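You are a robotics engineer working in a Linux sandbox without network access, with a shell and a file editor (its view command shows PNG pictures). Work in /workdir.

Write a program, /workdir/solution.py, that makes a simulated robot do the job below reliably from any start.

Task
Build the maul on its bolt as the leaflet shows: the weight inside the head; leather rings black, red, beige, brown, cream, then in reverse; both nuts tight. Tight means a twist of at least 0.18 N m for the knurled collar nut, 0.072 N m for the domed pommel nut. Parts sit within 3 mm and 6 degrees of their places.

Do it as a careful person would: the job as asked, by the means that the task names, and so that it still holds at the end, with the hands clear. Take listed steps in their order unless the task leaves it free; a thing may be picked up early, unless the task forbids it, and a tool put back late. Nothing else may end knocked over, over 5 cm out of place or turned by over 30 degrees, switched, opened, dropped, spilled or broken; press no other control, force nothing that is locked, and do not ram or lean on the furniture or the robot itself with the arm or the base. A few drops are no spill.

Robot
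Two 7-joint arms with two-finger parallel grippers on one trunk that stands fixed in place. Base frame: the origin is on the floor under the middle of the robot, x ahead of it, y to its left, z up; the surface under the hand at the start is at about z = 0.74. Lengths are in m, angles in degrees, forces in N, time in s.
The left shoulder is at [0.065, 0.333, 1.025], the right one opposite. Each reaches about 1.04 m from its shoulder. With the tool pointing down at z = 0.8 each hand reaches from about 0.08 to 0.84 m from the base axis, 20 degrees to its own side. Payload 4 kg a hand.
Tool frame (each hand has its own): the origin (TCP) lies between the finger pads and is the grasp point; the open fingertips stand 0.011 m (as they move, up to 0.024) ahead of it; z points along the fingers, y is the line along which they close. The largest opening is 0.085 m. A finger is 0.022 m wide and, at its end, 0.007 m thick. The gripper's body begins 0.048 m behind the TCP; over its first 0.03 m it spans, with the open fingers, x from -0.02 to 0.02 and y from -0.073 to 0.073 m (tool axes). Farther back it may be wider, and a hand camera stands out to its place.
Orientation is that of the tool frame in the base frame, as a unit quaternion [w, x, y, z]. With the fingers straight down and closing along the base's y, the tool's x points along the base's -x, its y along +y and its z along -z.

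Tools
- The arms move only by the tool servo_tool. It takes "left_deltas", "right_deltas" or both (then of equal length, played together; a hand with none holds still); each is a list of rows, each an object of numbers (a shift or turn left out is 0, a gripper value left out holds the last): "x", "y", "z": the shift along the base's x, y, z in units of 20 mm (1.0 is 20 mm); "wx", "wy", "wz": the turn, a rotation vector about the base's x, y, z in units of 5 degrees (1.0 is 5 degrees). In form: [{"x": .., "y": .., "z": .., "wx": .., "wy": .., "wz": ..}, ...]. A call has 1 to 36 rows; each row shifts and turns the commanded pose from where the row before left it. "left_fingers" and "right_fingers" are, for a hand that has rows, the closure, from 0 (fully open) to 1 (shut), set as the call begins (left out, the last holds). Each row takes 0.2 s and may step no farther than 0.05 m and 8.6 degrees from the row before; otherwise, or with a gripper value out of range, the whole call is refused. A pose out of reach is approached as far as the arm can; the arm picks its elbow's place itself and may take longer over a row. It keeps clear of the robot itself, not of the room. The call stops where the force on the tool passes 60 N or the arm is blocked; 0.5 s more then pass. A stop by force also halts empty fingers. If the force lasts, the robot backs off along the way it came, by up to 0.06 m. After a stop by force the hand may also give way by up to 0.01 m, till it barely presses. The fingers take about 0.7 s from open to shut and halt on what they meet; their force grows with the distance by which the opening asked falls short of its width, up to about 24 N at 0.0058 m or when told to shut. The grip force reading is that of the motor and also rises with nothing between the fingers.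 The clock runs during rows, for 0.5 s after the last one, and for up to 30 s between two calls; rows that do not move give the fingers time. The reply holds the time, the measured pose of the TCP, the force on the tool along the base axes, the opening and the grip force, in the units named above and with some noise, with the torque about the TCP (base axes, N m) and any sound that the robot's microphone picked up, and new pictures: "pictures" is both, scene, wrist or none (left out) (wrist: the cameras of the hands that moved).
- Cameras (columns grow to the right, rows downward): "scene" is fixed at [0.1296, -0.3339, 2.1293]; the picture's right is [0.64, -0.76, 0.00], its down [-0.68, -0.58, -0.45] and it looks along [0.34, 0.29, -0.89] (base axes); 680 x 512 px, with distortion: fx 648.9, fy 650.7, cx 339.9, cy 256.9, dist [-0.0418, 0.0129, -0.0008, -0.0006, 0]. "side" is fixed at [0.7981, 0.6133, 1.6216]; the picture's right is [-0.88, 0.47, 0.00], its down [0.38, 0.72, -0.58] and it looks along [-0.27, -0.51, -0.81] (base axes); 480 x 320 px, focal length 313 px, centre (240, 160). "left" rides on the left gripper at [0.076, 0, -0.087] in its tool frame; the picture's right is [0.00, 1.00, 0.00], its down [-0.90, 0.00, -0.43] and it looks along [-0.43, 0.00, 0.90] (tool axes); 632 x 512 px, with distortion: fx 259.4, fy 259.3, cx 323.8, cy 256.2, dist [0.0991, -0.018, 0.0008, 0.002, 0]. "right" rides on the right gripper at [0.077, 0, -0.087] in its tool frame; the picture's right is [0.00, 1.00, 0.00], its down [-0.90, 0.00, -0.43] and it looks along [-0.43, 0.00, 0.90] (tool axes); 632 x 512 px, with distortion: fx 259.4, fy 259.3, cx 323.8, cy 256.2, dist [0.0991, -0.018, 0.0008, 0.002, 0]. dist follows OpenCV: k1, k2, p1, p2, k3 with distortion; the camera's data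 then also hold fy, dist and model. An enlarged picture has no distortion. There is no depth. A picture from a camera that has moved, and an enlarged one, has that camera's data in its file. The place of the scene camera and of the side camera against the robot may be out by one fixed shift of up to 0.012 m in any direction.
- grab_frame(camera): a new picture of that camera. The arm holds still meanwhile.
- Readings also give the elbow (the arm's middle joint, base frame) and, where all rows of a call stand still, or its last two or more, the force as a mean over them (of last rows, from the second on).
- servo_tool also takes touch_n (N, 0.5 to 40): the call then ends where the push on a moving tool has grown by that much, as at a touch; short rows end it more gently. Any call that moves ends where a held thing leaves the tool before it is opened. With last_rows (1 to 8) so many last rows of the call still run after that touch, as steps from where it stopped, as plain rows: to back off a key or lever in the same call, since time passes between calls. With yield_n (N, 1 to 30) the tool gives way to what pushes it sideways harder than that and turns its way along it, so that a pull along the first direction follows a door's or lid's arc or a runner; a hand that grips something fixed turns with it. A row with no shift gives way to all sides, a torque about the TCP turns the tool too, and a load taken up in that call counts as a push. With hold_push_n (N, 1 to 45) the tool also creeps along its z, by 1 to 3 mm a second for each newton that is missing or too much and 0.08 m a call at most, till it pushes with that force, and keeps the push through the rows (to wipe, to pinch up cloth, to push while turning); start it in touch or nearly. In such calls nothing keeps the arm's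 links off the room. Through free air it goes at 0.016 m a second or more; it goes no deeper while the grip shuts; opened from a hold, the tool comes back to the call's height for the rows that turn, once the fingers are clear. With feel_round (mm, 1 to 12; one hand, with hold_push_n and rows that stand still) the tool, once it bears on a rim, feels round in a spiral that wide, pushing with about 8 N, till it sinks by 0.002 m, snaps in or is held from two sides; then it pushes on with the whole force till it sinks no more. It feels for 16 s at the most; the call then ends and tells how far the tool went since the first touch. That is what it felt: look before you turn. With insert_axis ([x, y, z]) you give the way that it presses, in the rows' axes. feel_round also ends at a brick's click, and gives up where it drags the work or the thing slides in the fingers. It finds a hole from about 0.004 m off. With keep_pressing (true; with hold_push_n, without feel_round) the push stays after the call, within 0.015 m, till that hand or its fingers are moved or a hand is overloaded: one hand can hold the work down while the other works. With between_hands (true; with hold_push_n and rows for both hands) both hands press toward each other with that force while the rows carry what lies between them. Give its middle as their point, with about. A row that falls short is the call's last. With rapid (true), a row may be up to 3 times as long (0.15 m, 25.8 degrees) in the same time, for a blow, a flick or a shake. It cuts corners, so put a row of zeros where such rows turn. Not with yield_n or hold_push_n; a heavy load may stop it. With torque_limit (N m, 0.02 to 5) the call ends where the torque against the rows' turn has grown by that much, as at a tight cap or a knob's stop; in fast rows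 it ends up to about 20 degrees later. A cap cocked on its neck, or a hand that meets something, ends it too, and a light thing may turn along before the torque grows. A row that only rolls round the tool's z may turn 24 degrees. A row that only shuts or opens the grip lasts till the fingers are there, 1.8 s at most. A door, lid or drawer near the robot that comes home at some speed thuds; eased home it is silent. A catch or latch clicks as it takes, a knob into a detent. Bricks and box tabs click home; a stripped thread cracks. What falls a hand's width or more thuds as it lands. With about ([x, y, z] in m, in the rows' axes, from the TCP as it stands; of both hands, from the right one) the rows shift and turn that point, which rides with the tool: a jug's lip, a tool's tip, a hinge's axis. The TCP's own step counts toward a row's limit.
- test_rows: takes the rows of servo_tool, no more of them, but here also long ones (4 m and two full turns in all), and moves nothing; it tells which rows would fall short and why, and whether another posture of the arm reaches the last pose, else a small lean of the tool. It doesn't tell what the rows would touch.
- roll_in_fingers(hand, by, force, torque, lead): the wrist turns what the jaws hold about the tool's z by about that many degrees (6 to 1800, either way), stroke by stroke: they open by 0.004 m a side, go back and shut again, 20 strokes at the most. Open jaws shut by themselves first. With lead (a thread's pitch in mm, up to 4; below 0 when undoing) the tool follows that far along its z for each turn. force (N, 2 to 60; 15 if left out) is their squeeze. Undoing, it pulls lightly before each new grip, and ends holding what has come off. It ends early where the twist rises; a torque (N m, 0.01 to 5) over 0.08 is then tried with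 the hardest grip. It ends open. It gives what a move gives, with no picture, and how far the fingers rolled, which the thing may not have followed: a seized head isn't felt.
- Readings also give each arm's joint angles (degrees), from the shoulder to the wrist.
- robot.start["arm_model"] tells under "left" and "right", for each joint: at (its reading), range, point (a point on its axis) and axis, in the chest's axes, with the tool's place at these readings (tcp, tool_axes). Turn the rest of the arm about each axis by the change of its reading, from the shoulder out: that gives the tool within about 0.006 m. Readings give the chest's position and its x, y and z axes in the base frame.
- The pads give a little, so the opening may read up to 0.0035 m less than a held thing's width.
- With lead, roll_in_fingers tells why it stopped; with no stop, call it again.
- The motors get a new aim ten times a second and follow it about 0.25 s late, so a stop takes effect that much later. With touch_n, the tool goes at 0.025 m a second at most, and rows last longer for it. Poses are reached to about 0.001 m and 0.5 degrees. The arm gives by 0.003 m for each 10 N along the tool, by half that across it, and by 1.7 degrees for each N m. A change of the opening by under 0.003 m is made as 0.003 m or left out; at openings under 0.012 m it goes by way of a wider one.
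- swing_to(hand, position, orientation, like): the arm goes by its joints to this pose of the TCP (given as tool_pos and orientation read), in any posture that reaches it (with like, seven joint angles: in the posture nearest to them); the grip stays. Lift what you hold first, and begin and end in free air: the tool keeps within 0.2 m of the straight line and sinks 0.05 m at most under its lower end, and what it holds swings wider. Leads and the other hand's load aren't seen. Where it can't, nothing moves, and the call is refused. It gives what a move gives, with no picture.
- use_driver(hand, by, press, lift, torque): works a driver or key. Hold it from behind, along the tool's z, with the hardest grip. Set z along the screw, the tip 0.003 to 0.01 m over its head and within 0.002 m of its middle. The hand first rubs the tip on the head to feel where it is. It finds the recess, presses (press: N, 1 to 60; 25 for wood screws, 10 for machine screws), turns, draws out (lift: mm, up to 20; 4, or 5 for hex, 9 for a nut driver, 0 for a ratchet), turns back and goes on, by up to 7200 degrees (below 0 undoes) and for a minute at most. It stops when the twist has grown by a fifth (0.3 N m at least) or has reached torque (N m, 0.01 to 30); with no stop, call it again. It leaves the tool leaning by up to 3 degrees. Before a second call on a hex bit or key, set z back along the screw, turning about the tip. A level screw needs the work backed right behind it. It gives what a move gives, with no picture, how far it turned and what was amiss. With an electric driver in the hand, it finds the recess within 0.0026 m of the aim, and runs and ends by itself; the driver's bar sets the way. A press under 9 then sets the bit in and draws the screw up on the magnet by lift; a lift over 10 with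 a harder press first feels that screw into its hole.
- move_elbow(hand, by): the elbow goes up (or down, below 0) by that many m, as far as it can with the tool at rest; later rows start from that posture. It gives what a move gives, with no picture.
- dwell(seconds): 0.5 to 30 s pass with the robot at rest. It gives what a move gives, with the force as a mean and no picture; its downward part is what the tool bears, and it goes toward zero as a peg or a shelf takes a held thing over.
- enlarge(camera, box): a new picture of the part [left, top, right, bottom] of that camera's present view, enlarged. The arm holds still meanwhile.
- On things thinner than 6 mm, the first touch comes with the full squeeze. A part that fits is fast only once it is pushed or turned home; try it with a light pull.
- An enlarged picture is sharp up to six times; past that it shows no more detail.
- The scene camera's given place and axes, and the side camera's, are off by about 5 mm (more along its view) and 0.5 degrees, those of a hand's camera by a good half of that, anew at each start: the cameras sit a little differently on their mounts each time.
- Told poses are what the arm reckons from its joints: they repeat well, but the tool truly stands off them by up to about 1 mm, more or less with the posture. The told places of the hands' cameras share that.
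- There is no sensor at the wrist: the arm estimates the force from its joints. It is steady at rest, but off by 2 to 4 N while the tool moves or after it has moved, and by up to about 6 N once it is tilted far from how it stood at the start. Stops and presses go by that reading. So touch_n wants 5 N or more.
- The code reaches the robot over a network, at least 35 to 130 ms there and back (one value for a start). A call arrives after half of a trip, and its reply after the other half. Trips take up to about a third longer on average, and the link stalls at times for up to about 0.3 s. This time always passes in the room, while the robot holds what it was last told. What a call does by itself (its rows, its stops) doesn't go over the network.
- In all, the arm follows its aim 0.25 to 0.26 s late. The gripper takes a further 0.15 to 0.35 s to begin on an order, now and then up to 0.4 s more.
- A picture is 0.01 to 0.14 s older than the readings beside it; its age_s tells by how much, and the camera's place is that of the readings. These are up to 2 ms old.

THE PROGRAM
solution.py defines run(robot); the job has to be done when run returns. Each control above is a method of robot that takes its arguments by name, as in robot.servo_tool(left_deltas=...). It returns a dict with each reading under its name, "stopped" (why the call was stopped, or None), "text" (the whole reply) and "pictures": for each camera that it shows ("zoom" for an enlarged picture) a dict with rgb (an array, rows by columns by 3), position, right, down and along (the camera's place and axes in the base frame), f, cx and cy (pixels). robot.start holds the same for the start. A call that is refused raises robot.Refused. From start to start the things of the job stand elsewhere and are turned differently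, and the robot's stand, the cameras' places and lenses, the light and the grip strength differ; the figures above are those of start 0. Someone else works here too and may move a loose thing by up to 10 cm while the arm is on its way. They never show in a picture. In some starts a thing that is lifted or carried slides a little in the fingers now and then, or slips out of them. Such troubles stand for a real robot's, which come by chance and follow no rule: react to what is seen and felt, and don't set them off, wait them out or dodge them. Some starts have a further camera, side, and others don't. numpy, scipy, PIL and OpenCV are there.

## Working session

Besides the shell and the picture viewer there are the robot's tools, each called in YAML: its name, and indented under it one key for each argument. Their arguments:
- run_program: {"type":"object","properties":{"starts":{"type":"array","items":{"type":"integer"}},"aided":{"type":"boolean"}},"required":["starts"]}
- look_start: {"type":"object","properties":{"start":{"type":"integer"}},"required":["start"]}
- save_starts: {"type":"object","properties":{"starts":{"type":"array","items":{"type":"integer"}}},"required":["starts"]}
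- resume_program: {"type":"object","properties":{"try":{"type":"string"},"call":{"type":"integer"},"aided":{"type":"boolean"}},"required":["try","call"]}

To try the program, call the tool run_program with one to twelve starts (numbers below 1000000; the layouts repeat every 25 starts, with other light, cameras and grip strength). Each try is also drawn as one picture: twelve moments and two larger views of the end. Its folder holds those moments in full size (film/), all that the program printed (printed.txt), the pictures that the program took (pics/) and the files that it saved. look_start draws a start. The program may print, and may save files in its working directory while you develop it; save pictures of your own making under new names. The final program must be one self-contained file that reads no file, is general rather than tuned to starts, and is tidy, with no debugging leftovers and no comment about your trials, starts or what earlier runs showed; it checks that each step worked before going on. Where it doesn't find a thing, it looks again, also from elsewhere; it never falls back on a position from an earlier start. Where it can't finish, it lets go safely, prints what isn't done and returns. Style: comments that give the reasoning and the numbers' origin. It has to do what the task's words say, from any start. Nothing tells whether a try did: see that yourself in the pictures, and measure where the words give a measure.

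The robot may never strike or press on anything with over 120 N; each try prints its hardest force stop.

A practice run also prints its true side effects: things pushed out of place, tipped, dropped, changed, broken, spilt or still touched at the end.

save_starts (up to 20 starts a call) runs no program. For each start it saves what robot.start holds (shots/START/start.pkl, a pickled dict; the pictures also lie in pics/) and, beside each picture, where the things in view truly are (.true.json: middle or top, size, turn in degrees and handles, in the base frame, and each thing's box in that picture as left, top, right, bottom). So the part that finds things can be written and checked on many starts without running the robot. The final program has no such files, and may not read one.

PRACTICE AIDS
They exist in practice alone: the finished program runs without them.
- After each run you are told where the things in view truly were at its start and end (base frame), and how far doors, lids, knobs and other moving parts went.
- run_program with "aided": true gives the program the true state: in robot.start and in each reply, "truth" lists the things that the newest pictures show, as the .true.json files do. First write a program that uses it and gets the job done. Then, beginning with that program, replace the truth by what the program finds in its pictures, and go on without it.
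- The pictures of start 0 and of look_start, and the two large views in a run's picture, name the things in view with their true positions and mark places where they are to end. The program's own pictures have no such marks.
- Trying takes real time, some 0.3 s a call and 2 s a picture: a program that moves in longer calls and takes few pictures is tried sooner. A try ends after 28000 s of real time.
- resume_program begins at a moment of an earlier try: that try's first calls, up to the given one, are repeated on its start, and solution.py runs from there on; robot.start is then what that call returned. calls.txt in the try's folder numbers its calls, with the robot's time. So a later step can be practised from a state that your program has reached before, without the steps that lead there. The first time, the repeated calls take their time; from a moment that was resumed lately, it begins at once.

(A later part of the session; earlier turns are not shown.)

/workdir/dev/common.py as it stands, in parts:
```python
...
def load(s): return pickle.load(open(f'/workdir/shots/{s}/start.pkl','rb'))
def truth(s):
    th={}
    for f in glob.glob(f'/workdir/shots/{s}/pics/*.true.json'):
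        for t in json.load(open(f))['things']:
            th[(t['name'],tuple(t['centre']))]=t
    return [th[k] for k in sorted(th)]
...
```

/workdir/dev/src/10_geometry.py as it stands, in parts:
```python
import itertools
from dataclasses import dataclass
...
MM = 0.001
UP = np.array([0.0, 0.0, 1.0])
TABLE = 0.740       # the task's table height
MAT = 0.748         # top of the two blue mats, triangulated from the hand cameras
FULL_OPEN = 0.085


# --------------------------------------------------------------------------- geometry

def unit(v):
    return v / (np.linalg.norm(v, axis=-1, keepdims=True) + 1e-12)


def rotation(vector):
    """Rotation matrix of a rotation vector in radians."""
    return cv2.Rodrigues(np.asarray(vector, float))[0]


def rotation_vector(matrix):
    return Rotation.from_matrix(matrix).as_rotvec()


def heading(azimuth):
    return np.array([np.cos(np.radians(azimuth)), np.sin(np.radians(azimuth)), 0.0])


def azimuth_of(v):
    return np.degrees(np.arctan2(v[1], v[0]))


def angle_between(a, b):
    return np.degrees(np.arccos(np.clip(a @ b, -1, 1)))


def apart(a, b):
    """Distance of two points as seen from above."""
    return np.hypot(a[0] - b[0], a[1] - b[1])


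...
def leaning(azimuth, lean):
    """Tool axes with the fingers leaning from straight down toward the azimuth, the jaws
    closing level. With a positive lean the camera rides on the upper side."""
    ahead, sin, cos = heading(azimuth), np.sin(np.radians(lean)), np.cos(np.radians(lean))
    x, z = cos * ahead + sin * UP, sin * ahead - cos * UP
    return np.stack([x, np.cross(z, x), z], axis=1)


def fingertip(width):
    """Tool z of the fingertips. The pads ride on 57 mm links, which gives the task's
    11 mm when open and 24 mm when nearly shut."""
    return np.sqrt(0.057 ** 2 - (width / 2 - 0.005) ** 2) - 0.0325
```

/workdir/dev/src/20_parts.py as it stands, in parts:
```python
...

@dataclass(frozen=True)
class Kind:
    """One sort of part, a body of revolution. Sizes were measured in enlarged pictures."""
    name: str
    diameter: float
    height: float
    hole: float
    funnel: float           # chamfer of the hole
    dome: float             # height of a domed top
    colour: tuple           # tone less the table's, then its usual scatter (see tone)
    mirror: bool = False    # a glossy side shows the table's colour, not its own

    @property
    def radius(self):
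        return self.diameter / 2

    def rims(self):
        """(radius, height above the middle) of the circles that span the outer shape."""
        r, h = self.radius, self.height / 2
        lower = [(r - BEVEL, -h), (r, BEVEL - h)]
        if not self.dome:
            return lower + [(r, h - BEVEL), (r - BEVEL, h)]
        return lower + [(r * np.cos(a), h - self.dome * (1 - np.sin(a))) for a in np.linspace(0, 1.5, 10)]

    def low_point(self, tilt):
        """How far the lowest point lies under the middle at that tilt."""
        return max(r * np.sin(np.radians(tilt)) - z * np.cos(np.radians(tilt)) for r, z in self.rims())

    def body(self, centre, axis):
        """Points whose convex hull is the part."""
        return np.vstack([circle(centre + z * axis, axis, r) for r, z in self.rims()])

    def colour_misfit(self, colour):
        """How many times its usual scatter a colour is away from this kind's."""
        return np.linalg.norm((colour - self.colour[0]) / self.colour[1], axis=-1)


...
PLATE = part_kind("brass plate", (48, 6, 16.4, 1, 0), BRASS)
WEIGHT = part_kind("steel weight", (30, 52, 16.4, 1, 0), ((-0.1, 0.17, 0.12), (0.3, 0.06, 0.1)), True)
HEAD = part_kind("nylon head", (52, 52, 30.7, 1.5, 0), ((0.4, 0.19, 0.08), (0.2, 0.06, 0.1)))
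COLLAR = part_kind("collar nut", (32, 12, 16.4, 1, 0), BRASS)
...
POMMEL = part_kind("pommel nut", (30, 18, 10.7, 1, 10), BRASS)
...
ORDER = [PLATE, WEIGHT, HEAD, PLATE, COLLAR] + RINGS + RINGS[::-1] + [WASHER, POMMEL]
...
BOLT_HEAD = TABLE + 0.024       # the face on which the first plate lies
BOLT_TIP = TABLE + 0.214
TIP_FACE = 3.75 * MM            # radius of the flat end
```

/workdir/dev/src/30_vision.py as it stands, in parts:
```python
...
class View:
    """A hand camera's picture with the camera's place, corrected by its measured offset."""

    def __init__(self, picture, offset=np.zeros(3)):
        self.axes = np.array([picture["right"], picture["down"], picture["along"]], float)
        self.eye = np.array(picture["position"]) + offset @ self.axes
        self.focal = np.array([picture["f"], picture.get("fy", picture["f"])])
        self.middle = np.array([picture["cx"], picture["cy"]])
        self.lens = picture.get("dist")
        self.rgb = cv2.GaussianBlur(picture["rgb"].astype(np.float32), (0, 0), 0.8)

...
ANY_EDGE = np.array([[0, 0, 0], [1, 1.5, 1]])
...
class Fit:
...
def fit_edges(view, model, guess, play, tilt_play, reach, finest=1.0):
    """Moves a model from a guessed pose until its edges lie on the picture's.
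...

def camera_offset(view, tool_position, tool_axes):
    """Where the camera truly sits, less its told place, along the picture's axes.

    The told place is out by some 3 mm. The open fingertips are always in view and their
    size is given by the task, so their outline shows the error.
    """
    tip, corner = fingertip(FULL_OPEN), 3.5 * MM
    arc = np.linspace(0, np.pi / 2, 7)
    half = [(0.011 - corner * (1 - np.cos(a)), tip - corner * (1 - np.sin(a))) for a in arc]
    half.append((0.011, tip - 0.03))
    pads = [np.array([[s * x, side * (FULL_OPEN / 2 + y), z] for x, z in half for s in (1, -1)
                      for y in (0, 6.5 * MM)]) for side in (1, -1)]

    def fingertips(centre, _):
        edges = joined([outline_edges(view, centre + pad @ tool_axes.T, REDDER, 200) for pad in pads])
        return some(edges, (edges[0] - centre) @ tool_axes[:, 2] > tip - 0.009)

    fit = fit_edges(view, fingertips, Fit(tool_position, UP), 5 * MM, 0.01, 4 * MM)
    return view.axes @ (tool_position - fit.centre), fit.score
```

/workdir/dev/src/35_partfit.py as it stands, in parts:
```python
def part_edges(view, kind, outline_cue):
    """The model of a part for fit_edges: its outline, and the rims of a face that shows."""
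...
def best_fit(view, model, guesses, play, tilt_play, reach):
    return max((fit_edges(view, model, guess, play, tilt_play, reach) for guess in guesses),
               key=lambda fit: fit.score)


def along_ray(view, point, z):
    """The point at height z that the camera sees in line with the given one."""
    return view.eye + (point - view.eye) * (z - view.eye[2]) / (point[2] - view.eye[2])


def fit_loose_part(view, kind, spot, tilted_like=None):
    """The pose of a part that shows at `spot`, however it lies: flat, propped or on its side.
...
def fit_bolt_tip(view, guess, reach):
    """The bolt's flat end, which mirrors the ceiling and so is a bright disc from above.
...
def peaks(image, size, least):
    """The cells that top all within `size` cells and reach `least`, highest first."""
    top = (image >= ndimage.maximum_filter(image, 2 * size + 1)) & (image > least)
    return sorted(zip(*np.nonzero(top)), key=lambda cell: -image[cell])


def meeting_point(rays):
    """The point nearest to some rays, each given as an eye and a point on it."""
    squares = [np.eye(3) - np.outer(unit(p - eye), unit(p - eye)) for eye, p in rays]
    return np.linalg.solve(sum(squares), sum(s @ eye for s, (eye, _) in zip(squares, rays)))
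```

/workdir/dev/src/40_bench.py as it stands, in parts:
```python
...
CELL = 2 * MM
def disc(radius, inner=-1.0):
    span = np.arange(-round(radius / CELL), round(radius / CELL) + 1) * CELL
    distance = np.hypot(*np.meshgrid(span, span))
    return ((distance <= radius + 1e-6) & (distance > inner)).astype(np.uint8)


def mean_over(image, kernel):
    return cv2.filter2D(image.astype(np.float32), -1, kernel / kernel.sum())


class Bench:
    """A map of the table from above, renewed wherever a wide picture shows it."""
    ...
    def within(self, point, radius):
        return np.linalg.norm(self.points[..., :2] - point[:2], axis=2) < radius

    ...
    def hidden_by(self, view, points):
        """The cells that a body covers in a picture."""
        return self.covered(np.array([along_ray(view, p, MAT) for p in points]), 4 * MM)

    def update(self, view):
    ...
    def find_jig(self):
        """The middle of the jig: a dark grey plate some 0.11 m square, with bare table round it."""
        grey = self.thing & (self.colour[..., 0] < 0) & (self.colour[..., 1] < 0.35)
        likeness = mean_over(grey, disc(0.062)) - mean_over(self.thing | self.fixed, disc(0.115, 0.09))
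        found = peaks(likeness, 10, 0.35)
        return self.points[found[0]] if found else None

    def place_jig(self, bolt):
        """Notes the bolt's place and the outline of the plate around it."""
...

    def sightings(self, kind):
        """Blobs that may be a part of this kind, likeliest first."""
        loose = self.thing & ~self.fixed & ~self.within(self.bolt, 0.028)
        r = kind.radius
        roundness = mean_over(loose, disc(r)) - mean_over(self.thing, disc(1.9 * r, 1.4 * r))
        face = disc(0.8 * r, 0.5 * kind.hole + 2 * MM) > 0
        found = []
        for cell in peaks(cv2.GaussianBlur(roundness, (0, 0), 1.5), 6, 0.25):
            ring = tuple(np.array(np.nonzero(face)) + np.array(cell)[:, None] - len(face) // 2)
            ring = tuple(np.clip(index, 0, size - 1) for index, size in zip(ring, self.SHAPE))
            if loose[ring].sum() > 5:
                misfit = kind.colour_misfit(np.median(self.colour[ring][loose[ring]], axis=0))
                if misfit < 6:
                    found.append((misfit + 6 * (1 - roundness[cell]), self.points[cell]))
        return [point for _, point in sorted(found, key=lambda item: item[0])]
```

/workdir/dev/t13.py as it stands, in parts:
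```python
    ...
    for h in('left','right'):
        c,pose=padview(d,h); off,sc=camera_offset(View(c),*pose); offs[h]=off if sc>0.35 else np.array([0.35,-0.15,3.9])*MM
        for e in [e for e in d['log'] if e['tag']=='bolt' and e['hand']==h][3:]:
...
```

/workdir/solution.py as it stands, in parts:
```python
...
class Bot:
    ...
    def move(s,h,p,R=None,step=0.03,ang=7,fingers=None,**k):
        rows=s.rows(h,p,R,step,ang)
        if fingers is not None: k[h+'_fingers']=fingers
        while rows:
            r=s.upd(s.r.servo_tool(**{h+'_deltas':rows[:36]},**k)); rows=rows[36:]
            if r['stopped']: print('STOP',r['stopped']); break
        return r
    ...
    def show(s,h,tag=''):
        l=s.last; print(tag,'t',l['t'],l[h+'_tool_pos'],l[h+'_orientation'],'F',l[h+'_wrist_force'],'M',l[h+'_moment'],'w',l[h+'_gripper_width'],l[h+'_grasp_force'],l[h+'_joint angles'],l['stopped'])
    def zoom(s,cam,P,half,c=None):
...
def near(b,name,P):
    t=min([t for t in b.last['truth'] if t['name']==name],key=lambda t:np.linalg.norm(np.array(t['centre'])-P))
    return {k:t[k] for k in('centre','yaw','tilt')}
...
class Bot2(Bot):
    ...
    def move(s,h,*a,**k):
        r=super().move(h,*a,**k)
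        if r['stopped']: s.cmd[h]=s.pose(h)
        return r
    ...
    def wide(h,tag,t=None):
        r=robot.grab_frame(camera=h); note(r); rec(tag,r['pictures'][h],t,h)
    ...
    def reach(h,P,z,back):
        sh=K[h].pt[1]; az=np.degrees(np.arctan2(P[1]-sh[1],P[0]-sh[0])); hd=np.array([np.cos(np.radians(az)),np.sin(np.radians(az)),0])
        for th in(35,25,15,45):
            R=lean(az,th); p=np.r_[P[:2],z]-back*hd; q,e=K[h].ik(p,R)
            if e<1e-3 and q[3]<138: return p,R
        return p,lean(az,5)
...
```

```bash
cd /workdir/dev; python3 - <<'EOF'
s=open('src/20_parts.py').read()
s=s.replace('TABLE + 0.214','TABLE + 0.2155').replace('3.75 * MM','3.8 * MM')
open('src/20_parts.py','w').write(s)
s=open('src/10_geometry.py').read()
s+='''

@dataclass
class Pose:
    """A place and axes of the tool in the base frame."""
    position: np.ndarray
    axes: np.ndarray

    def moved(self, shift):
        return Pose(self.position + shift, self.axes)

    def at_height(self, z):
        return Pose(at_height(self.position, z), self.axes)

    def turned(self, pivot, degrees):
        """Turned about the upright line through a point."""
        turn = rotation(np.radians(degrees) * UP)
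        return Pose(pivot + turn @ (self.position - pivot), turn @ self.axes)

    def toward(self, other, share):
        turn = rotation(share * rotation_vector(other.axes @ self.axes.T))
        return Pose(self.position + share * (other.position - self.position), turn @ self.axes)

    def angle_to(self, other):
        return np.degrees(np.linalg.norm(rotation_vector(other.axes @ self.axes.T)))

    def to_base(self, points):
        return self.position + points @ self.axes.T

    def to_tool(self, points):
        return (points - self.position) @ self.axes
'''
s=s.replace('''def unit(v):''','''def unit(v):''').replace('''def azimuth_of(v):
    return np.degrees(np.arctan2(v[1], v[0]))
''','''def azimuth_of(v):
    return np.degrees(np.arctan2(v[1], v[0]))


def wrapped(degrees):
    return (degrees + 180) % 360 - 180
''')
s=s.replace('''FULL_OPEN = 0.085
''','''FULL_OPEN = 0.085
CRUISE = 1.05       # tool height at which hand and load pass over bolt (0.956) and leaflet (0.97)


class Setback(Exception):
    """A try did not work; the part is sought afresh and the step is tried again."""


class Unfinished(Exception):
    """The job cannot go on."""
''')
open('src/10_geometry.py','w').write(s)
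s=open('src/30_vision.py').read()
s=s.replace('def camera_offset(view, tool_position, tool_axes):','def camera_offset(view, tool):').replace('tool_axes','tool.axes').replace('tool_position','tool.position')
open('src/30_vision.py','w').write(s)
for f in('t9.py','t10.py','t12.py','t13.py'):
    s=open(f).read().replace('View(c),*pose','View(c),Pose(*pose)'); open(f,'w').write(s)
EOF
cat > src/50_arm.py <<'EOF'


# --------------------------------------------------------------------------- the arms

class Chain:
    """The kinematics of one arm, to choose postures and to foresee where a move ends."""

    def __init__(self, start, hand):
        model = start["arm_model"][hand]
        chest = Pose(np.array(start["chest position"]), np.array(start["chest axes"]).T)
        self.reference = np.array(model["at"])
        self.low, self.high = np.array(model["range"]).T
        self.points = chest.to_base(np.array(model["point"]))
        self.axes = unit(np.array(model["axis"]) @ chest.axes.T)
        self.tool = Pose(chest.to_base(np.array(model["tcp"])), chest.axes @ np.array(model["tool_axes"]).T)
        self.shoulder = self.points[1]
        self.side = 1 if hand == "left" else -1

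    def forward(self, joints):
        """The tool's pose, and each joint's place and axis."""
        turn, shift, points, axes = np.eye(3), np.zeros(3), [], []
        for point, axis, angle in zip(self.points, self.axes, np.radians(joints - self.reference)):
            points.append(turn @ point + shift)
            axes.append(turn @ axis)
            own = rotation(axis * angle)
            shift, turn = shift + turn @ (point - own @ point), turn @ own
        return Pose(turn @ self.tool.position + shift, turn @ self.tool.axes), np.array(points), np.array(axes)

    def step(self, joints, goal, wish=np.zeros(7)):
        """The least joint motion toward a pose, plus as much of a wish as leaves the tool alone."""
        pose, points, axes = self.forward(joints)
        # A radian counts as 0.3 m, the length of the hand.
        miss = np.append(goal.position - pose.position, 0.3 * cv2.Rodrigues(goal.axes @ pose.axes.T)[0])
        jacobian = np.vstack([np.cross(axes, pose.position - points).T, 0.3 * axes.T])
        inverse = jacobian.T @ np.linalg.inv(jacobian @ jacobian.T + 1e-4 * np.eye(6))
        change = np.degrees(inverse @ miss) + wish - inverse @ jacobian @ wish
        return joints + change * min(1, 20 / (abs(change).max() + 1e-9)), np.linalg.norm(miss)

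    def allows(self, joints):
        return np.all((joints > self.low + 4) & (joints < self.high - 4)) and joints[3] > 14

    def posture(self, pose):
        """Joint angles for a pose with the elbow up and the limbs least twisted, or None."""
        wrist = pose.position - 0.31 * pose.axes[:, 2] - self.shoulder
        for roll in (0, 90, -90):
            joints = np.array([-self.side * azimuth_of(wrist), 25, 0, 85, 0, 50, roll])
            for count in range(50):
                wish = -joints * [0, 0, 0.4, 0, 0.06, 0, 0] if count < 25 else np.zeros(7)
                joints, miss = self.step(joints, pose, wish)
                joints = np.clip(joints, self.low + 5, self.high - 5)
                if count >= 25 and miss < 0.2 * MM and self.allows(joints):
                    return joints
        return None

    def follow(self, joints, poses):
        """The postures that servo_tool passes along some poses, or None if it would fall short."""
        passed = []
        for goal in poses:
            begin = self.forward(joints)[0]
            count = int(np.linalg.norm(goal.position - begin.position) / 0.02 + begin.angle_to(goal) / 4) + 1
            for share in np.arange(1, count + 1) / count:
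                for _ in range(3):
                    joints, miss = self.step(joints, begin.toward(goal, share))
                if miss > MM or not self.allows(joints):
                    return None
                passed.append(joints)
        return passed


class Arm:
    """One arm with its gripper and camera."""

    def __init__(self, robot, hand):
        self.robot, self.hand = robot, hand
        self.chain = Chain(robot.start, hand)
        self.read(robot.start)
        self.aim = self.pose            # rows count from the commanded pose, so it is tracked
        self.load = None                # the Hold, while a part is in the fingers
        self.wall = -np.inf             # y of the wall on the right, once it has been seen
        self.offset = np.zeros(3)
        self.lens = robot.grab_frame(camera=hand)["pictures"][hand]
        camera = View(self.lens)
        self.mount = Pose(self.pose.to_tool(camera.eye), self.pose.axes.T @ camera.axes.T)

    def read(self, reply):
        w, x, y, z = reply[self.hand + "_orientation"]
        self.pose = Pose(np.array(reply[self.hand + "_tool_pos"]), Rotation.from_quat([x, y, z, w]).as_matrix())
        self.width = reply[self.hand + "_gripper_width"]
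        self.twist = reply[self.hand + "_moment"][2]
        self.joints = np.array(reply[self.hand + "_joint angles"])
        self.reply = reply  #D

    def finish(self, reply):
        """Takes in the reply to a move. Returns whether the move ran to its end."""
        self.read(reply)
        if reply["stopped"]:
            self.aim = self.pose
            note(self.hand, "STOP", reply["stopped"][:110], self.pose.position, reply[self.hand + "_wrist_force"])  #D
        if self.load and abs(self.width - self.load.kind.diameter) > 4 * MM:
            name, self.load = self.load.kind.name, None
            raise Setback(f"the {name} slipped out of the fingers")
        return not reply["stopped"]

    def go(self, *poses, speed=0.15, turn_rate=35, **options):
        """Moves in straight lines through some poses; a row lasts 0.2 s."""
        rows, last = [], self.aim
        for pose in poses:
            shift, turn = pose.position - last.position, np.degrees(rotation_vector(pose.axes @ last.axes.T))
            count = int(max(np.linalg.norm(shift) / speed, np.linalg.norm(turn) / turn_rate) / 0.2 - 1e-6) + 1
            step = np.append(shift / 0.02, turn / 5) / count
            rows += [dict(zip(("x", "y", "z", "wx", "wy", "wz"), step.tolist()))] * count
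            last = pose
        self.aim = last
        return all(self.finish(self.robot.servo_tool(**{self.hand + "_deltas": rows[i:i + 36]}, **options))
                   for i in range(0, len(rows), 36))

    def settle(self, pose):
        """Goes to a pose and takes out what the servo leaves over, up to 1 mm."""
        self.go(pose, speed=0.06)
        miss = pose.position - self.pose.position
        if np.linalg.norm(miss) > 0.25 * MM:
            self.go(self.aim.moved(miss))

    def jaws(self, width, rows=1):
        """Opens or shuts the fingers. The squeeze takes about three rows to build up."""
        closure = float(np.clip(1 - width / FULL_OPEN, 0, 1))
        self.finish(self.robot.servo_tool(**{self.hand + "_deltas": [{"x": 0}] * rows,
                                             self.hand + "_fingers": closure}))

    def let_go(self, width):
        self.load = None
        self.jaws(width)

    def has_room(self, joints):
        """Whether elbow and wrist, 0.05 m thick, keep off the wall and off the robot's trunk."""
        x, y, _ = self.chain.forward(joints)[1][3:].T
        return np.all(y > self.wall + 0.09) and np.all((x > 0.2) | (self.chain.side * y > 0.26))

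    def reaches(self, pose, *onward):
        """Whether the arm can swing to above a pose, come down to it and go on from there."""
        joints = self.chain.posture(pose.at_height(max(CRUISE, pose.position[2])))
        passed = None if joints is None else self.chain.follow(joints, [pose, *onward])
        return passed is not None and all(self.has_room(joints) for joints in [joints] + passed[::2])

    def rise(self):
        if self.aim.position[2] < CRUISE - MM:
            self.go(self.aim.at_height(CRUISE), speed=0.15 if self.load else 0.22)

    def travel(self, pose):
        """Goes straight up, across at cruising height in a fresh posture, and straight down."""
        self.rise()
        above = pose.at_height(max(CRUISE, pose.position[2]))
        joints = self.chain.posture(above)
        if joints is None:
            raise Setback(f"the {self.hand} arm does not reach there")
        x, y, z, w = Rotation.from_matrix(above.axes).as_quat().tolist()
        try:
            reply = self.robot.swing_to(hand=self.hand, position=above.position.tolist(),
                                        orientation=[w, x, y, z], like=joints.tolist())
        except self.robot.Refused as refusal:
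            raise Setback(f"the {self.hand} arm cannot swing there: {refusal}") from None
        self.aim = above
        arrived = self.finish(reply)
        if abs(self.joints - joints).max() > 12: note("posture", self.joints, joints)  #D
        if arrived and pose.position[2] < CRUISE:
            arrived = self.go(pose)
        if not arrived or np.linalg.norm(self.pose.position - pose.position) > 4 * MM:
            self.aim = self.pose
            raise Setback(f"the {self.hand} arm was held up on its way")

    def bearing(self, point):
        """The azimuth from the shoulder to a point: the way the hand likes to lean there."""
        return azimuth_of(point - self.chain.shoulder)

    def view_of(self, picture):
        # A picture tells the pose of its moment, and more finely than the readings do.
        told = View(picture)
        axes = told.axes.T @ self.mount.axes.T
        self.pose = Pose(told.eye - axes @ self.mount.position, axes)
        told.eye = told.eye + self.offset @ told.axes
        return told

    def look(self):
        reply = self.robot.grab_frame(camera=self.hand)
        keep_truth(reply)  #D
        return self.view_of(reply["pictures"][self.hand])

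    def zoom(self, points, margin):
        """An enlarged picture of some points and of a margin (m) round them."""
        points = np.atleast_2d(points)
        local = (self.pose.to_tool(points) - self.mount.position) @ self.mount.axes
        pixels = self.lens["f"] * local[:, :2] / local[:, 2:] + (self.lens["cx"], self.lens["cy"])
        rim = self.lens["f"] * margin / local[:, 2:]
        low, high = (pixels - rim).min(axis=0), (pixels + rim).max(axis=0)
        # The box has the picture's shape. Past six times, enlarging shows nothing new.
        size = np.array(self.lens["rgb"].shape[1::-1])
        half = size * np.clip(((high - low) / size).max(), 1 / 6, 1) / 2
        middle = np.clip((low + high) / 2, half, size - half)
        box = np.round(np.append(middle - half, middle + half)).astype(int).tolist()
        reply = self.robot.enlarge(camera=self.hand, box=box)
        keep_truth(reply)  #D
        return self.view_of(reply["pictures"]["zoom"])
EOF
cat > src/60_grasp.py <<'EOF'


# --------------------------------------------------------------------------- grasps

SPARE = 10 * MM         # the jaws open this much wider than a part
LOW_THINGS = MAT + 22 * MM      # no part but the head and the weight stands higher, even propped


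def block(x, y, z, spacing):
    """A grid of points that fills a box given in mm, and its mirror image in y."""
    sides = [np.linspace(low, high, int((high - low) / spacing) + 2) for low, high in (x, y, z)]
    points = np.array(list(itertools.product(*sides))) * MM
    return np.vstack([points, points * [1, -1, 1]])


@functools.cache
def hand_shape(width):
    """The hand as points in the tool frame: the pads, and all the rest. The sizes are the
    task's where it gives them, else measured in pictures that one hand took of the other."""
    y, tip = width / 2 / MM, fingertip(width) / MM
    pads = block((-11, 11), (y, y + 7), (tip - 38, tip), 3.5)
    rest = np.vstack([
        block((-7.5, 7.5), (y + 7, y + 14), (tip - 45, tip - 14), 6),       # backs of the fingers
        block((-14, 14), (y, y + 31), (tip - 62, tip - 45), 9),             # links
        block((-20, 20), (0, min(y + 45, 73)), (-90, -48), 11),             # palm and knuckles
        block((-38, 38), (0, 38), (-140, -100), 13),                        # motor
        block((-55, -35), (0, 14), (-123, -85), 11),                        # box on its back
        block((65, 87), (0, 13), (-118, -87), 9), block((87, 99), (0, 13), (-112, -104), 9),    # camera
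        block((-45, 78), (0, 50), (-171, -139), 16),                        # housing on the wrist
        block((-47, 47), (0, 47), (-330, -171), 24)])                       # wrist
    return pads, rest


@dataclass
class Hold:
    """How a part sits in the fingers: its middle, and the tool's lean against its axis."""
    kind: Kind
    middle: np.ndarray      # tool frame
    lean: float

    @classmethod
    def planned(cls, kind, lean, depth):
        """The hold with the pads' lowest corner `depth` under the part's middle.

        The hand leans so that the bolt, once through the part, passes in front of palm and
        camera. A leaning pad points down with a corner, and that corner goes beside the part's
        widest place; a steeper pad is nearly flat below and takes the part nearer its middle.
        """
        hold, way = cls(kind, np.zeros(3), lean), np.sign(lean)
        inward = (1 + 9 * max(0.0, 1 - abs(lean) / 30)) * MM
        corner = np.array([-0.011 * way, 0, fingertip(kind.diameter)])
        hold.middle = corner + way * inward * hold.frame[:, 0] + depth * hold.frame[:, 2]
        return hold

    @property
    def frame(self):
        """The part's axes in the tool frame: ahead, left, up."""
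        return leaning(0, self.lean).T

    def pose(self, centre, azimuth, axis=UP):
        """The tool's pose when the part is at `centre` and stands along `axis`."""
        tipping = rotation(unit(np.cross(UP, axis)) * np.radians(angle_between(UP, axis)))
        axes = tipping @ leaning(azimuth, self.lean)
        return Pose(centre - axes @ self.middle, axes)

    def overhang(self):
        """How far the pads reach below the part."""
        pads = hand_shape(self.kind.diameter)[0]
        return -((pads - self.middle) @ self.frame[:, 2]).min() - self.kind.height / 2

    def clears_bolt(self, seat):
        """Whether the part can be carried down to its seat with the bolt, 5 mm in radius,
        staying 5 mm from the hand, and at a lean with which the arms reach the bolt."""
        local = (hand_shape(self.kind.diameter)[1] - self.middle) @ self.frame
        beside = local[local[:, 2] < BOLT_TIP - seat + 8 * MM]
        return 27 < self.lean < 58 and self.overhang() < 6 * MM and np.all(np.hypot(*beside.T[:2]) > 10 * MM)


def holds_for(kind, seat):
    """The holds worth trying, each with a cost. Those that don't clear the bolt cost more,
    since the part must then be set down and taken again."""
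    deepest = 7 * MM if kind.height < 8 * MM else min(kind.height / 2 - 1.5 * MM, 7.5 * MM if kind.dome else 4.5 * MM)
    options = []
    for lean in (35, 50, 20, 5, -20, -35, -45):
        for lift in np.arange(0, deepest + 1.1 * MM, 1.0 * MM):
            hold = Hold.planned(kind, lean, deepest - lift)
            cost = (0 if hold.clears_bolt(seat) else 3) + 0.5 * (lean == 50) + 0.3 * lift / MM
            options.append((cost, hold))
    return options


class Terrain:
    """The height of everything on the table, for a hand that comes straight down."""

    def __init__(self, bench, things, posts):
        heights = np.where(things, LOW_THINGS, bench.floor).astype(np.float32)
        # Wall, leaflet and other furniture. On the robot's side the table merely ends.
        heights[bench.fixed & (bench.points[..., 0] > 0.33)] = CRUISE - 0.06
        for place, radius, top in posts:
            under = bench.within(place, radius)
            heights[under] = np.maximum(heights[under], top)
        self.cells = bench.cells
        self.near, self.wide = (cv2.dilate(heights, disc(margin)) for margin in (2.5 * MM, 8 * MM))

    def crowding(self, pose, width):
        """0 with 8 mm of room all round the hand, 1 with less round the pads, None if it won't fit."""
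        crowded = False
        for opening in (width + SPARE, width):
            pads, rest = (pose.to_base(points) for points in hand_shape(opening))
            cells = self.cells(pads)
            if np.any(pads[:, 2] < self.near[cells] + 0.8 * MM) or np.any(rest[:, 2] < self.wide[self.cells(rest)] + 3 * MM):
                return None
            crowded |= np.any(pads[:, 2] < self.wide[cells])
        return float(crowded)


def choose_pose(arm, holds, fit, terrain, extra_cost=lambda pose: 0):
    """The cheapest pose, with its hold, that has the part at `fit`, is free and in reach."""
    kind = holds[0][1].kind
    axes = [fit.axis, -fit.axis] if fit.tilt > 50 and not kind.dome else [fit.axis]
    bearing = arm.bearing(fit.centre)
    options = []
    for (cost, hold), axis, turn in itertools.product(holds, axes, range(0, 360, 15)):
        # Counting from the tilt's direction brings in the poses whose jaws close level.
        pose = hold.pose(fit.centre, turn + (azimuth_of(axis) if fit.tilt > 1 else bearing), axis)
        jaw_line = pose.axes[:, 1]
        if pose.axes[2, 2] < -0.5 and abs(jaw_line[2]) < 0.55:      # up to 60 degrees of lean, 33 of roll
            sideways = wrapped(azimuth_of(jaw_line) - 90 - bearing)
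            options.append((cost + (sideways / 90) ** 2 + 3 * abs(jaw_line[2]) + extra_cost(pose), pose, hold))
    queue = [(cost, number, False, pose, hold) for number, (cost, pose, hold) in enumerate(options)]
    heapq.heapify(queue)
    trials = 0
    while queue and trials < 60:
        cost, number, checked, pose, hold = heapq.heappop(queue)
        if checked:
            trials += 1
            if arm.reaches(pose):
                return pose, hold
        elif (crowding := terrain.crowding(pose, kind.diameter)) is not None:
            heapq.heappush(queue, (cost + 0.8 * crowding, number, True, pose, hold))
    return None


def measure_hold(view, tool, hold, tilt_play):
    """Refits a held part in a picture. Returns the hold as seen, and the fit's score."""
    kind = hold.kind
    model = part_edges(view, kind, ANY_EDGE)
    # Seen from above, a dome shows no tilt; and a part slides down the pads rather than up.
    leans = [hold.lean] if kind.dome else hold.lean + np.array([0, -1.5, 1.5]) * tilt_play
    guesses = [Fit(tool.to_base(hold.middle - sag * hold.frame[:, 2]), tool.axes @ Hold(kind, hold.middle, lean).frame[:, 2])
               for lean in leans for sag in (0, 3 * MM)]
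    fits = [fit_edges(view, model, guess, [2 * MM, 2 * MM, 1 * MM], 0.1 if kind.dome else tilt_play, 1.5 * MM)
            for guess in guesses]
    # The hold as it was is given up only for a clearly better one.
    fit = max(fits, key=lambda fit: fit.score + 0.02 * (fit is fits[0]))
    x, y, z = fit.axis @ tool.axes
    askew = abs(y) > np.sin(np.radians(6))      # pads that lie flat on a part leave it no tilt this way
    return Hold(kind, tool.to_tool(fit.centre), np.degrees(np.arctan2(x, -z))), 0 if askew else fit.score
EOF
sed -i 's/^import itertools$/import functools\nimport heapq\nimport itertools/' src/10_geometry.py
cat > src/70_job.py <<'EOF'


# --------------------------------------------------------------------------- the job

def seat_heights():
    """The height of each part's middle in the finished maul, in the leaflet's order."""
    top, seats = BOLT_HEAD, []
    for kind in ORDER:
        seats.append(top + kind.height / 2)
        top += 0 if kind is WEIGHT else kind.height     # the head goes round the weight
    return seats


class Job:
    def __init__(self, robot):
        self.robot = robot
        self.left, self.right = self.arms = [Arm(robot, "left"), Arm(robot, "right")]
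        self.bench = Bench()
        self.tips = {}          # the bolt's tip as each hand reckons it; they differ by up to 2 mm
        self.tall = {}          # where head and weight stand while they are loose
        self.wide = None        # the newest wide picture
        self.step = 0           # how many parts are on
        self.hint = None        # where the part in hand was last, should it get lost
        self.failed = []        # grasps that did not work on the present part

    # ---- looking about

    def park(self, arm):
        """Takes an arm to its own side of the table, out of the other's way."""
        y = 0.0 if self.bench.bolt is None else self.bench.bolt[1]
        pose = Pose(np.array([0.40, y + arm.chain.side * 0.34, CRUISE]), leaning(0, 12))
        if np.linalg.norm(arm.aim.position - pose.position) > 0.01 or arm.aim.angle_to(pose) > 2:
            arm.travel(pose)

    def take(self, arm):
        self.park(self.right if arm is self.left else self.left)
        return arm

    def arm_for(self, point):
        return self.left if point[1] > self.bench.bolt[1] else self.right

    def look_at(self, arm, point, short=0.09):
        """Brings the camera over a place, a little short of it, and renews the map there."""
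        bearing = arm.bearing(point)
        distance = max(apart(point, arm.chain.shoulder) - short, 0.33)      # nearer, the elbow won't fold
        for back, lean in itertools.product((0, 0.06, 0.12, 0.2), (25, 35, 12) if distance > 0.37 else (12,)):
            pose = Pose(at_height(arm.chain.shoulder + (distance - back) * heading(bearing), CRUISE), leaning(bearing, lean))
            if arm.reaches(pose):
                arm.travel(pose)
                break
        if arm.width < FULL_OPEN - 2 * MM:
            arm.let_go(FULL_OPEN)
        self.wide = arm.look()
        self.bench.update(self.wide)

    def calibrate(self, arm):
        """Measures the camera's offset, at a place where the fingertips have bare table behind them."""
        tips = np.array([[0, side * 0.046, fingertip(FULL_OPEN)] for side in (1, -1)])
        results = []
        for shift in ([0, 0, 0], [0.05, 0.04, 0], [-0.04, -0.05, 0], [0.1, 0, 0]):
            arm.travel(Pose(np.array([0.56, arm.chain.side * 0.28, CRUISE]) + shift, leaning(0, 28)))
            arm.jaws(FULL_OPEN)
            offset, score = camera_offset(arm.zoom(arm.pose.to_base(tips), 0.016), arm.pose)
            note("calib", arm.hand, offset * 1000, score)  #D
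            agree = [other for other in results if np.linalg.norm(other - offset) < 0.7 * MM]
            if score > 0.3 and agree:
                arm.offset = (offset + agree[0]) / 2
                return
            results += [offset] * int(score > 0.3)
        if not results:
            raise Unfinished(f"the {arm.hand} camera does not show its fingertips")
        arm.offset = np.median(results, axis=0)

    def survey(self):
        """Calibrates the cameras, maps the table and finds the bolt."""
        for arm in self.arms:
            self.park(arm)
        for arm in self.arms:
            self.calibrate(arm)
            self.bench.update(arm.look())
            self.park(arm)
            self.bench.update(arm.look())
        for place in (None, (0.65, 0.0), (0.5, 0.0), (0.8, 0.0)):
            if place:
                self.look_at(self.take(self.left), at_height(place, MAT))
            if (jig := self.bench.find_jig()) is not None:
                break
        else:
            raise Unfinished("the jig with the bolt is nowhere to be seen")
        # The wall stands where the table ends on the right, abreast of the jig.
        row = self.bench.cells(jig)[0] - int(0.1 / CELL)
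        beyond = self.bench.fixed[row] & (self.bench.points[row, :, 1] < jig[1] - 0.3)
        self.right.wall = self.bench.points[row, beyond, 1].max(initial=-1.0)
        note("jig", jig, "wall", self.right.wall)  #D
        self.bench.place_jig(jig)
        for arm in (self.right, self.left):
            self.locate_bolt(self.take(arm), jig)
        self.bench.place_jig(self.tips[self.left])

    def locate_bolt(self, arm, near):
        """Triangulates the bolt's tip from places just over it, all with the same tool axes."""
        self.look_at(arm, near, short=0.035)
        self.bench.place_jig(near)
        bearing = arm.bearing(near)
        ahead, aside = heading(bearing), heading(bearing + 90)
        guess, rays = at_height(near, BOLT_TIP), []
        for back, shift in ((0.04, 0.035), (0.04, -0.035), (0.02, 0), (0.06, 0), (0.02, 0.02), (0.02, -0.02)):
            pose = Pose(guess + 0.04 * UP - back * ahead + shift * aside, leaning(bearing, 35))
            arm.go(pose) if rays else arm.travel(pose)
            view = arm.zoom(guess, 0.03)
            fit = fit_bolt_tip(view, guess, 0.02)
            note("tip", fit.centre * 1000, fit.score)  #D
            if fit.score > 0.35:
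                rays.append((view.eye, fit.centre))
            for three in itertools.combinations(rays, 3):
                tip = meeting_point(three)
                if all(apart(along_ray(eye, seen, tip[2]), tip) < 0.6 * MM for eye, seen in three) \
                        and abs(tip[2] - BOLT_TIP) < 5 * MM:
                    self.tips[arm] = tip
                    note("bolt", arm.hand, tip * 1000)  #D
                    return
        raise Unfinished("the bolt's tip is not to be seen in the jig")

    # ---- finding a part

    def identify(self, arm, kind, spot):
        """The pose of the part at a spot, if it is of this kind."""
        view = arm.zoom(spot, max(kind.radius, kind.height / 2) + 0.025)
        fit = fit_loose_part(view, kind, spot)
        note("identify", kind.name, fit.centre * 1000, fit.tilt, fit.score, true(kind, fit.centre))  #D
        if fit.score < 0.45:
            return None
        colour = self.bench.colour_at(spot, kind)
        # The rings all have one hole and nearly one size, so a part must also beat its rivals.
        for rival in dict.fromkeys(ORDER[self.step:-1]):
            if rival is not kind and rival.colour_misfit(colour) < 6 and abs(rival.diameter - kind.diameter) < 6 * MM:
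                lead = fit.score - fit_loose_part(view, rival, spot, fit.axis).score
                if lead < 0.04 * (kind.colour_misfit(colour) - rival.colour_misfit(colour)):
                    note("  rather", rival.name, lead, colour)  #D
                    return None
        return fit

    def places_to_look(self, kind, tried):
        """Where the part was last, then what the map suggests, then all over the table."""
        def suggestions(count):
            for _ in range(count):
                spots = [s for s in self.bench.sightings(kind) if all(apart(s, t) > 0.015 for t in tried)]
                if spots:
                    tried.append(spots[0])
                    yield spots[0], spots[0]

        if self.hint is not None:
            yield self.hint, None
        yield from suggestions(3)
        sweep = [(x, side * y) for x, y in ((0.17, 0.17), (-0.05, 0.3), (-0.25, 0.12), (0.17, 0.42), (-0.25, 0.42), (0.0, 0.1))
                 for side in (1, -1)]
        for x, y in sweep:
            yield self.bench.bolt + [x, y, 0], None
            yield from suggestions(1)

    def find(self, kind, passed_over=()):
        """Finds a loose part of this kind in fresh pictures. Returns the arm over it and its pose."""
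        refused, tried = list(passed_over), list(passed_over)
        for place, expected in self.places_to_look(kind, tried):
            arm = self.take(self.arm_for(place))
            self.look_at(arm, place)
            spots = [s for s in self.bench.sightings(kind)[:6] if apart(s, self.wide.eye) < 0.17
                     and self.bench.fresh[self.bench.cells(s)] and all(apart(s, r) > 0.015 for r in refused)]
            for spot in spots[:2]:
                if (fit := self.identify(arm, kind, spot)) is not None:
                    if kind in (HEAD, WEIGHT):
                        self.tall[kind] = fit
                    return arm, fit
                refused.append(spot)
                tried.append(spot)
        raise Unfinished(f"no {kind.name} is to be found")

    def terrain(self, kind=None, fit=None, with_bolt=True):
        """The obstacles, leaving out the part that is to be taken."""
        things = self.bench.thing & ~self.bench.within(self.bench.bolt, 0.045)
        if fit is not None:
            things &= ~self.bench.hidden_by(self.wide, kind.body(fit.centre, fit.axis))
        posts = []
        for other, place in self.tall.items():
            if other is not kind:
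                body = other.body(place.centre, place.axis)
                posts.append((place.centre, max(apart(p, place.centre) for p in body), body[:, 2].max()))
        if with_bolt:
            posts += [(self.bench.bolt, 0.036, BOLT_HEAD), (self.bench.bolt, 0.010, BOLT_TIP + 5 * MM)]
            posts += [(self.bench.bolt, done.radius + 2 * MM, z + done.height / 2)
                      for done, z in zip(ORDER[:self.step], seat_heights())]
        return Terrain(self.bench, things, posts)

    # ---- taking a part and setting it down

    def plan_grasp(self, arm, kind, fit, stay=False):
        def extra_cost(pose):
            again = sum(apart(pose.position, old.position) < 0.03 and pose.angle_to(old) < 20 for old in self.failed)
            return 1.5 * again + (0.5 if stay and pose.angle_to(arm.aim) > 10 else 0)

        return choose_pose(arm, holds_for(kind, seat_heights()[self.step]), fit, self.terrain(kind, fit), extra_cost)

    def find_and_plan(self, kind):
        """A part of this kind that one of the hands can get at, and the grasp for it."""
        passed_over = []
        while True:
            try:
                arm, fit = self.find(kind, passed_over)
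            except Unfinished:
                if passed_over:
                    raise Unfinished(f"the {kind.name} lies where no hand gets at it") from None
                raise
            for hand in (arm, self.right if arm is self.left else self.left):
                if plan := self.plan_grasp(hand, kind, fit):
                    return self.take(hand), fit, plan
            passed_over.append(along_ray(self.wide.eye, fit.centre, MAT))

    def pick(self, kind):
        """Takes a part up and looks at how it sits. Returns the arm, and whether the hold is sure."""
        arm, fit, (pose, hold) = self.find_and_plan(kind)
        self.hint = fit.centre
        arm.jaws(kind.diameter + SPARE)
        for _ in range(3):
            arm.travel(pose.moved(0.055 * UP))
            # This last look is the exact one, and shows whether the part is still there.
            view = arm.zoom(kind.body(fit.centre, fit.axis), 0.012)
            closer = fit_loose_part(view, kind, fit.centre, fit.axis)
            note("closer", closer.centre * 1000, closer.tilt, closer.score, true(kind, closer.centre))  #D
            if closer.score < 0.38 or apart(closer.centre, fit.centre) > 7 * MM:
                raise Setback(f"the {kind.name} is no longer where it was")
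            fit = closer
            if not (plan := self.plan_grasp(arm, kind, fit, stay=True)):
                raise Setback(f"there is no room round the {kind.name}")
            pose, hold = plan
            if pose.angle_to(arm.aim) < 12:
                break
        else:
            raise Setback(f"the {kind.name} looks different from every side")
        note("grasp", arm.hand, "az", azimuth_of(pose.axes[:, 1]) - 90, "lean", hold.lean, "roll", pose.axes[2, 1], "overhang", hold.overhang() * 1000)  #D
        self.failed.append(pose)
        arm.settle(pose.moved(0.045 * UP))
        if not arm.go(arm.aim.moved(-0.045 * UP), speed=0.025, touch_n=9) and arm.pose.position[2] > pose.position[2] + 1.5 * MM:
            raise Setback(f"the fingers met something beside the {kind.name}")
        arm.jaws(0, rows=3)
        if abs(arm.width - kind.diameter) > 2.5 * MM:
            raise Setback(f"the fingers shut to {arm.width / MM:.1f} mm on the {kind.name}")
        arm.load = hold
        self.tall.pop(kind, None)
        arm.go(arm.aim.moved(0.05 * UP), speed=0.06)
        self.failed.pop()
        view = arm.zoom(arm.pose.to_base(kind.body(hold.middle, hold.frame[:, 2])), 0.008)
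        seen, score = measure_hold(view, arm.pose, hold, 4)
        note("in hand", (seen.middle - hold.middle) @ hold.frame * 1000, seen.lean, score, "w", arm.width, true(kind, arm.pose.to_base(seen.middle)))  #D
        if score > 0.3:
            arm.load = seen
        return arm, score > 0.3 and not (kind.dome and fit.tilt > 0)

    def set_down(self, arm):
        """Stands the part in hand upright on a free, level spot."""
        hold, bench = arm.load, self.bench
        room = ndimage.distance_transform_edt(~(bench.thing | bench.fixed | bench.jig)) * CELL
        level = cv2.dilate(bench.floor, disc(0.04)) == cv2.erode(bench.floor, disc(0.04))
        handy = bench.bolt + [-0.1, arm.chain.side * 0.15, 0]
        merit = np.where(level, np.minimum(room, 0.075), 0) - 0.1 * np.linalg.norm(bench.points - at_height(handy, MAT), axis=2)
        terrain = self.terrain()
        for cell in peaks(merit, 20, 0.0)[:8]:
            lift = hold.kind.height / 2 + max(hold.overhang() + MM, 0.5 * MM)
            centre = at_height(bench.points[cell], bench.floor[cell] + lift)
            if plan := choose_pose(arm, [(0, hold)], Fit(centre + MM * UP, UP), terrain):
                break
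        else:
            raise Setback(f"there is no room to set the {hold.kind.name} down")
        note("set down at", centre, "lean", hold.lean)  #D
        arm.travel(plan[0].moved(0.03 * UP))
        self.hint = centre
        arm.go(plan[0].moved(-MM * UP), speed=0.02, touch_n=7)
        arm.let_go(hold.kind.diameter + SPARE)
        arm.go(arm.aim.moved(0.05 * UP), speed=0.08)

    # ---- at the bolt

    def bolt_azimuth(self, arm, hold, seat):
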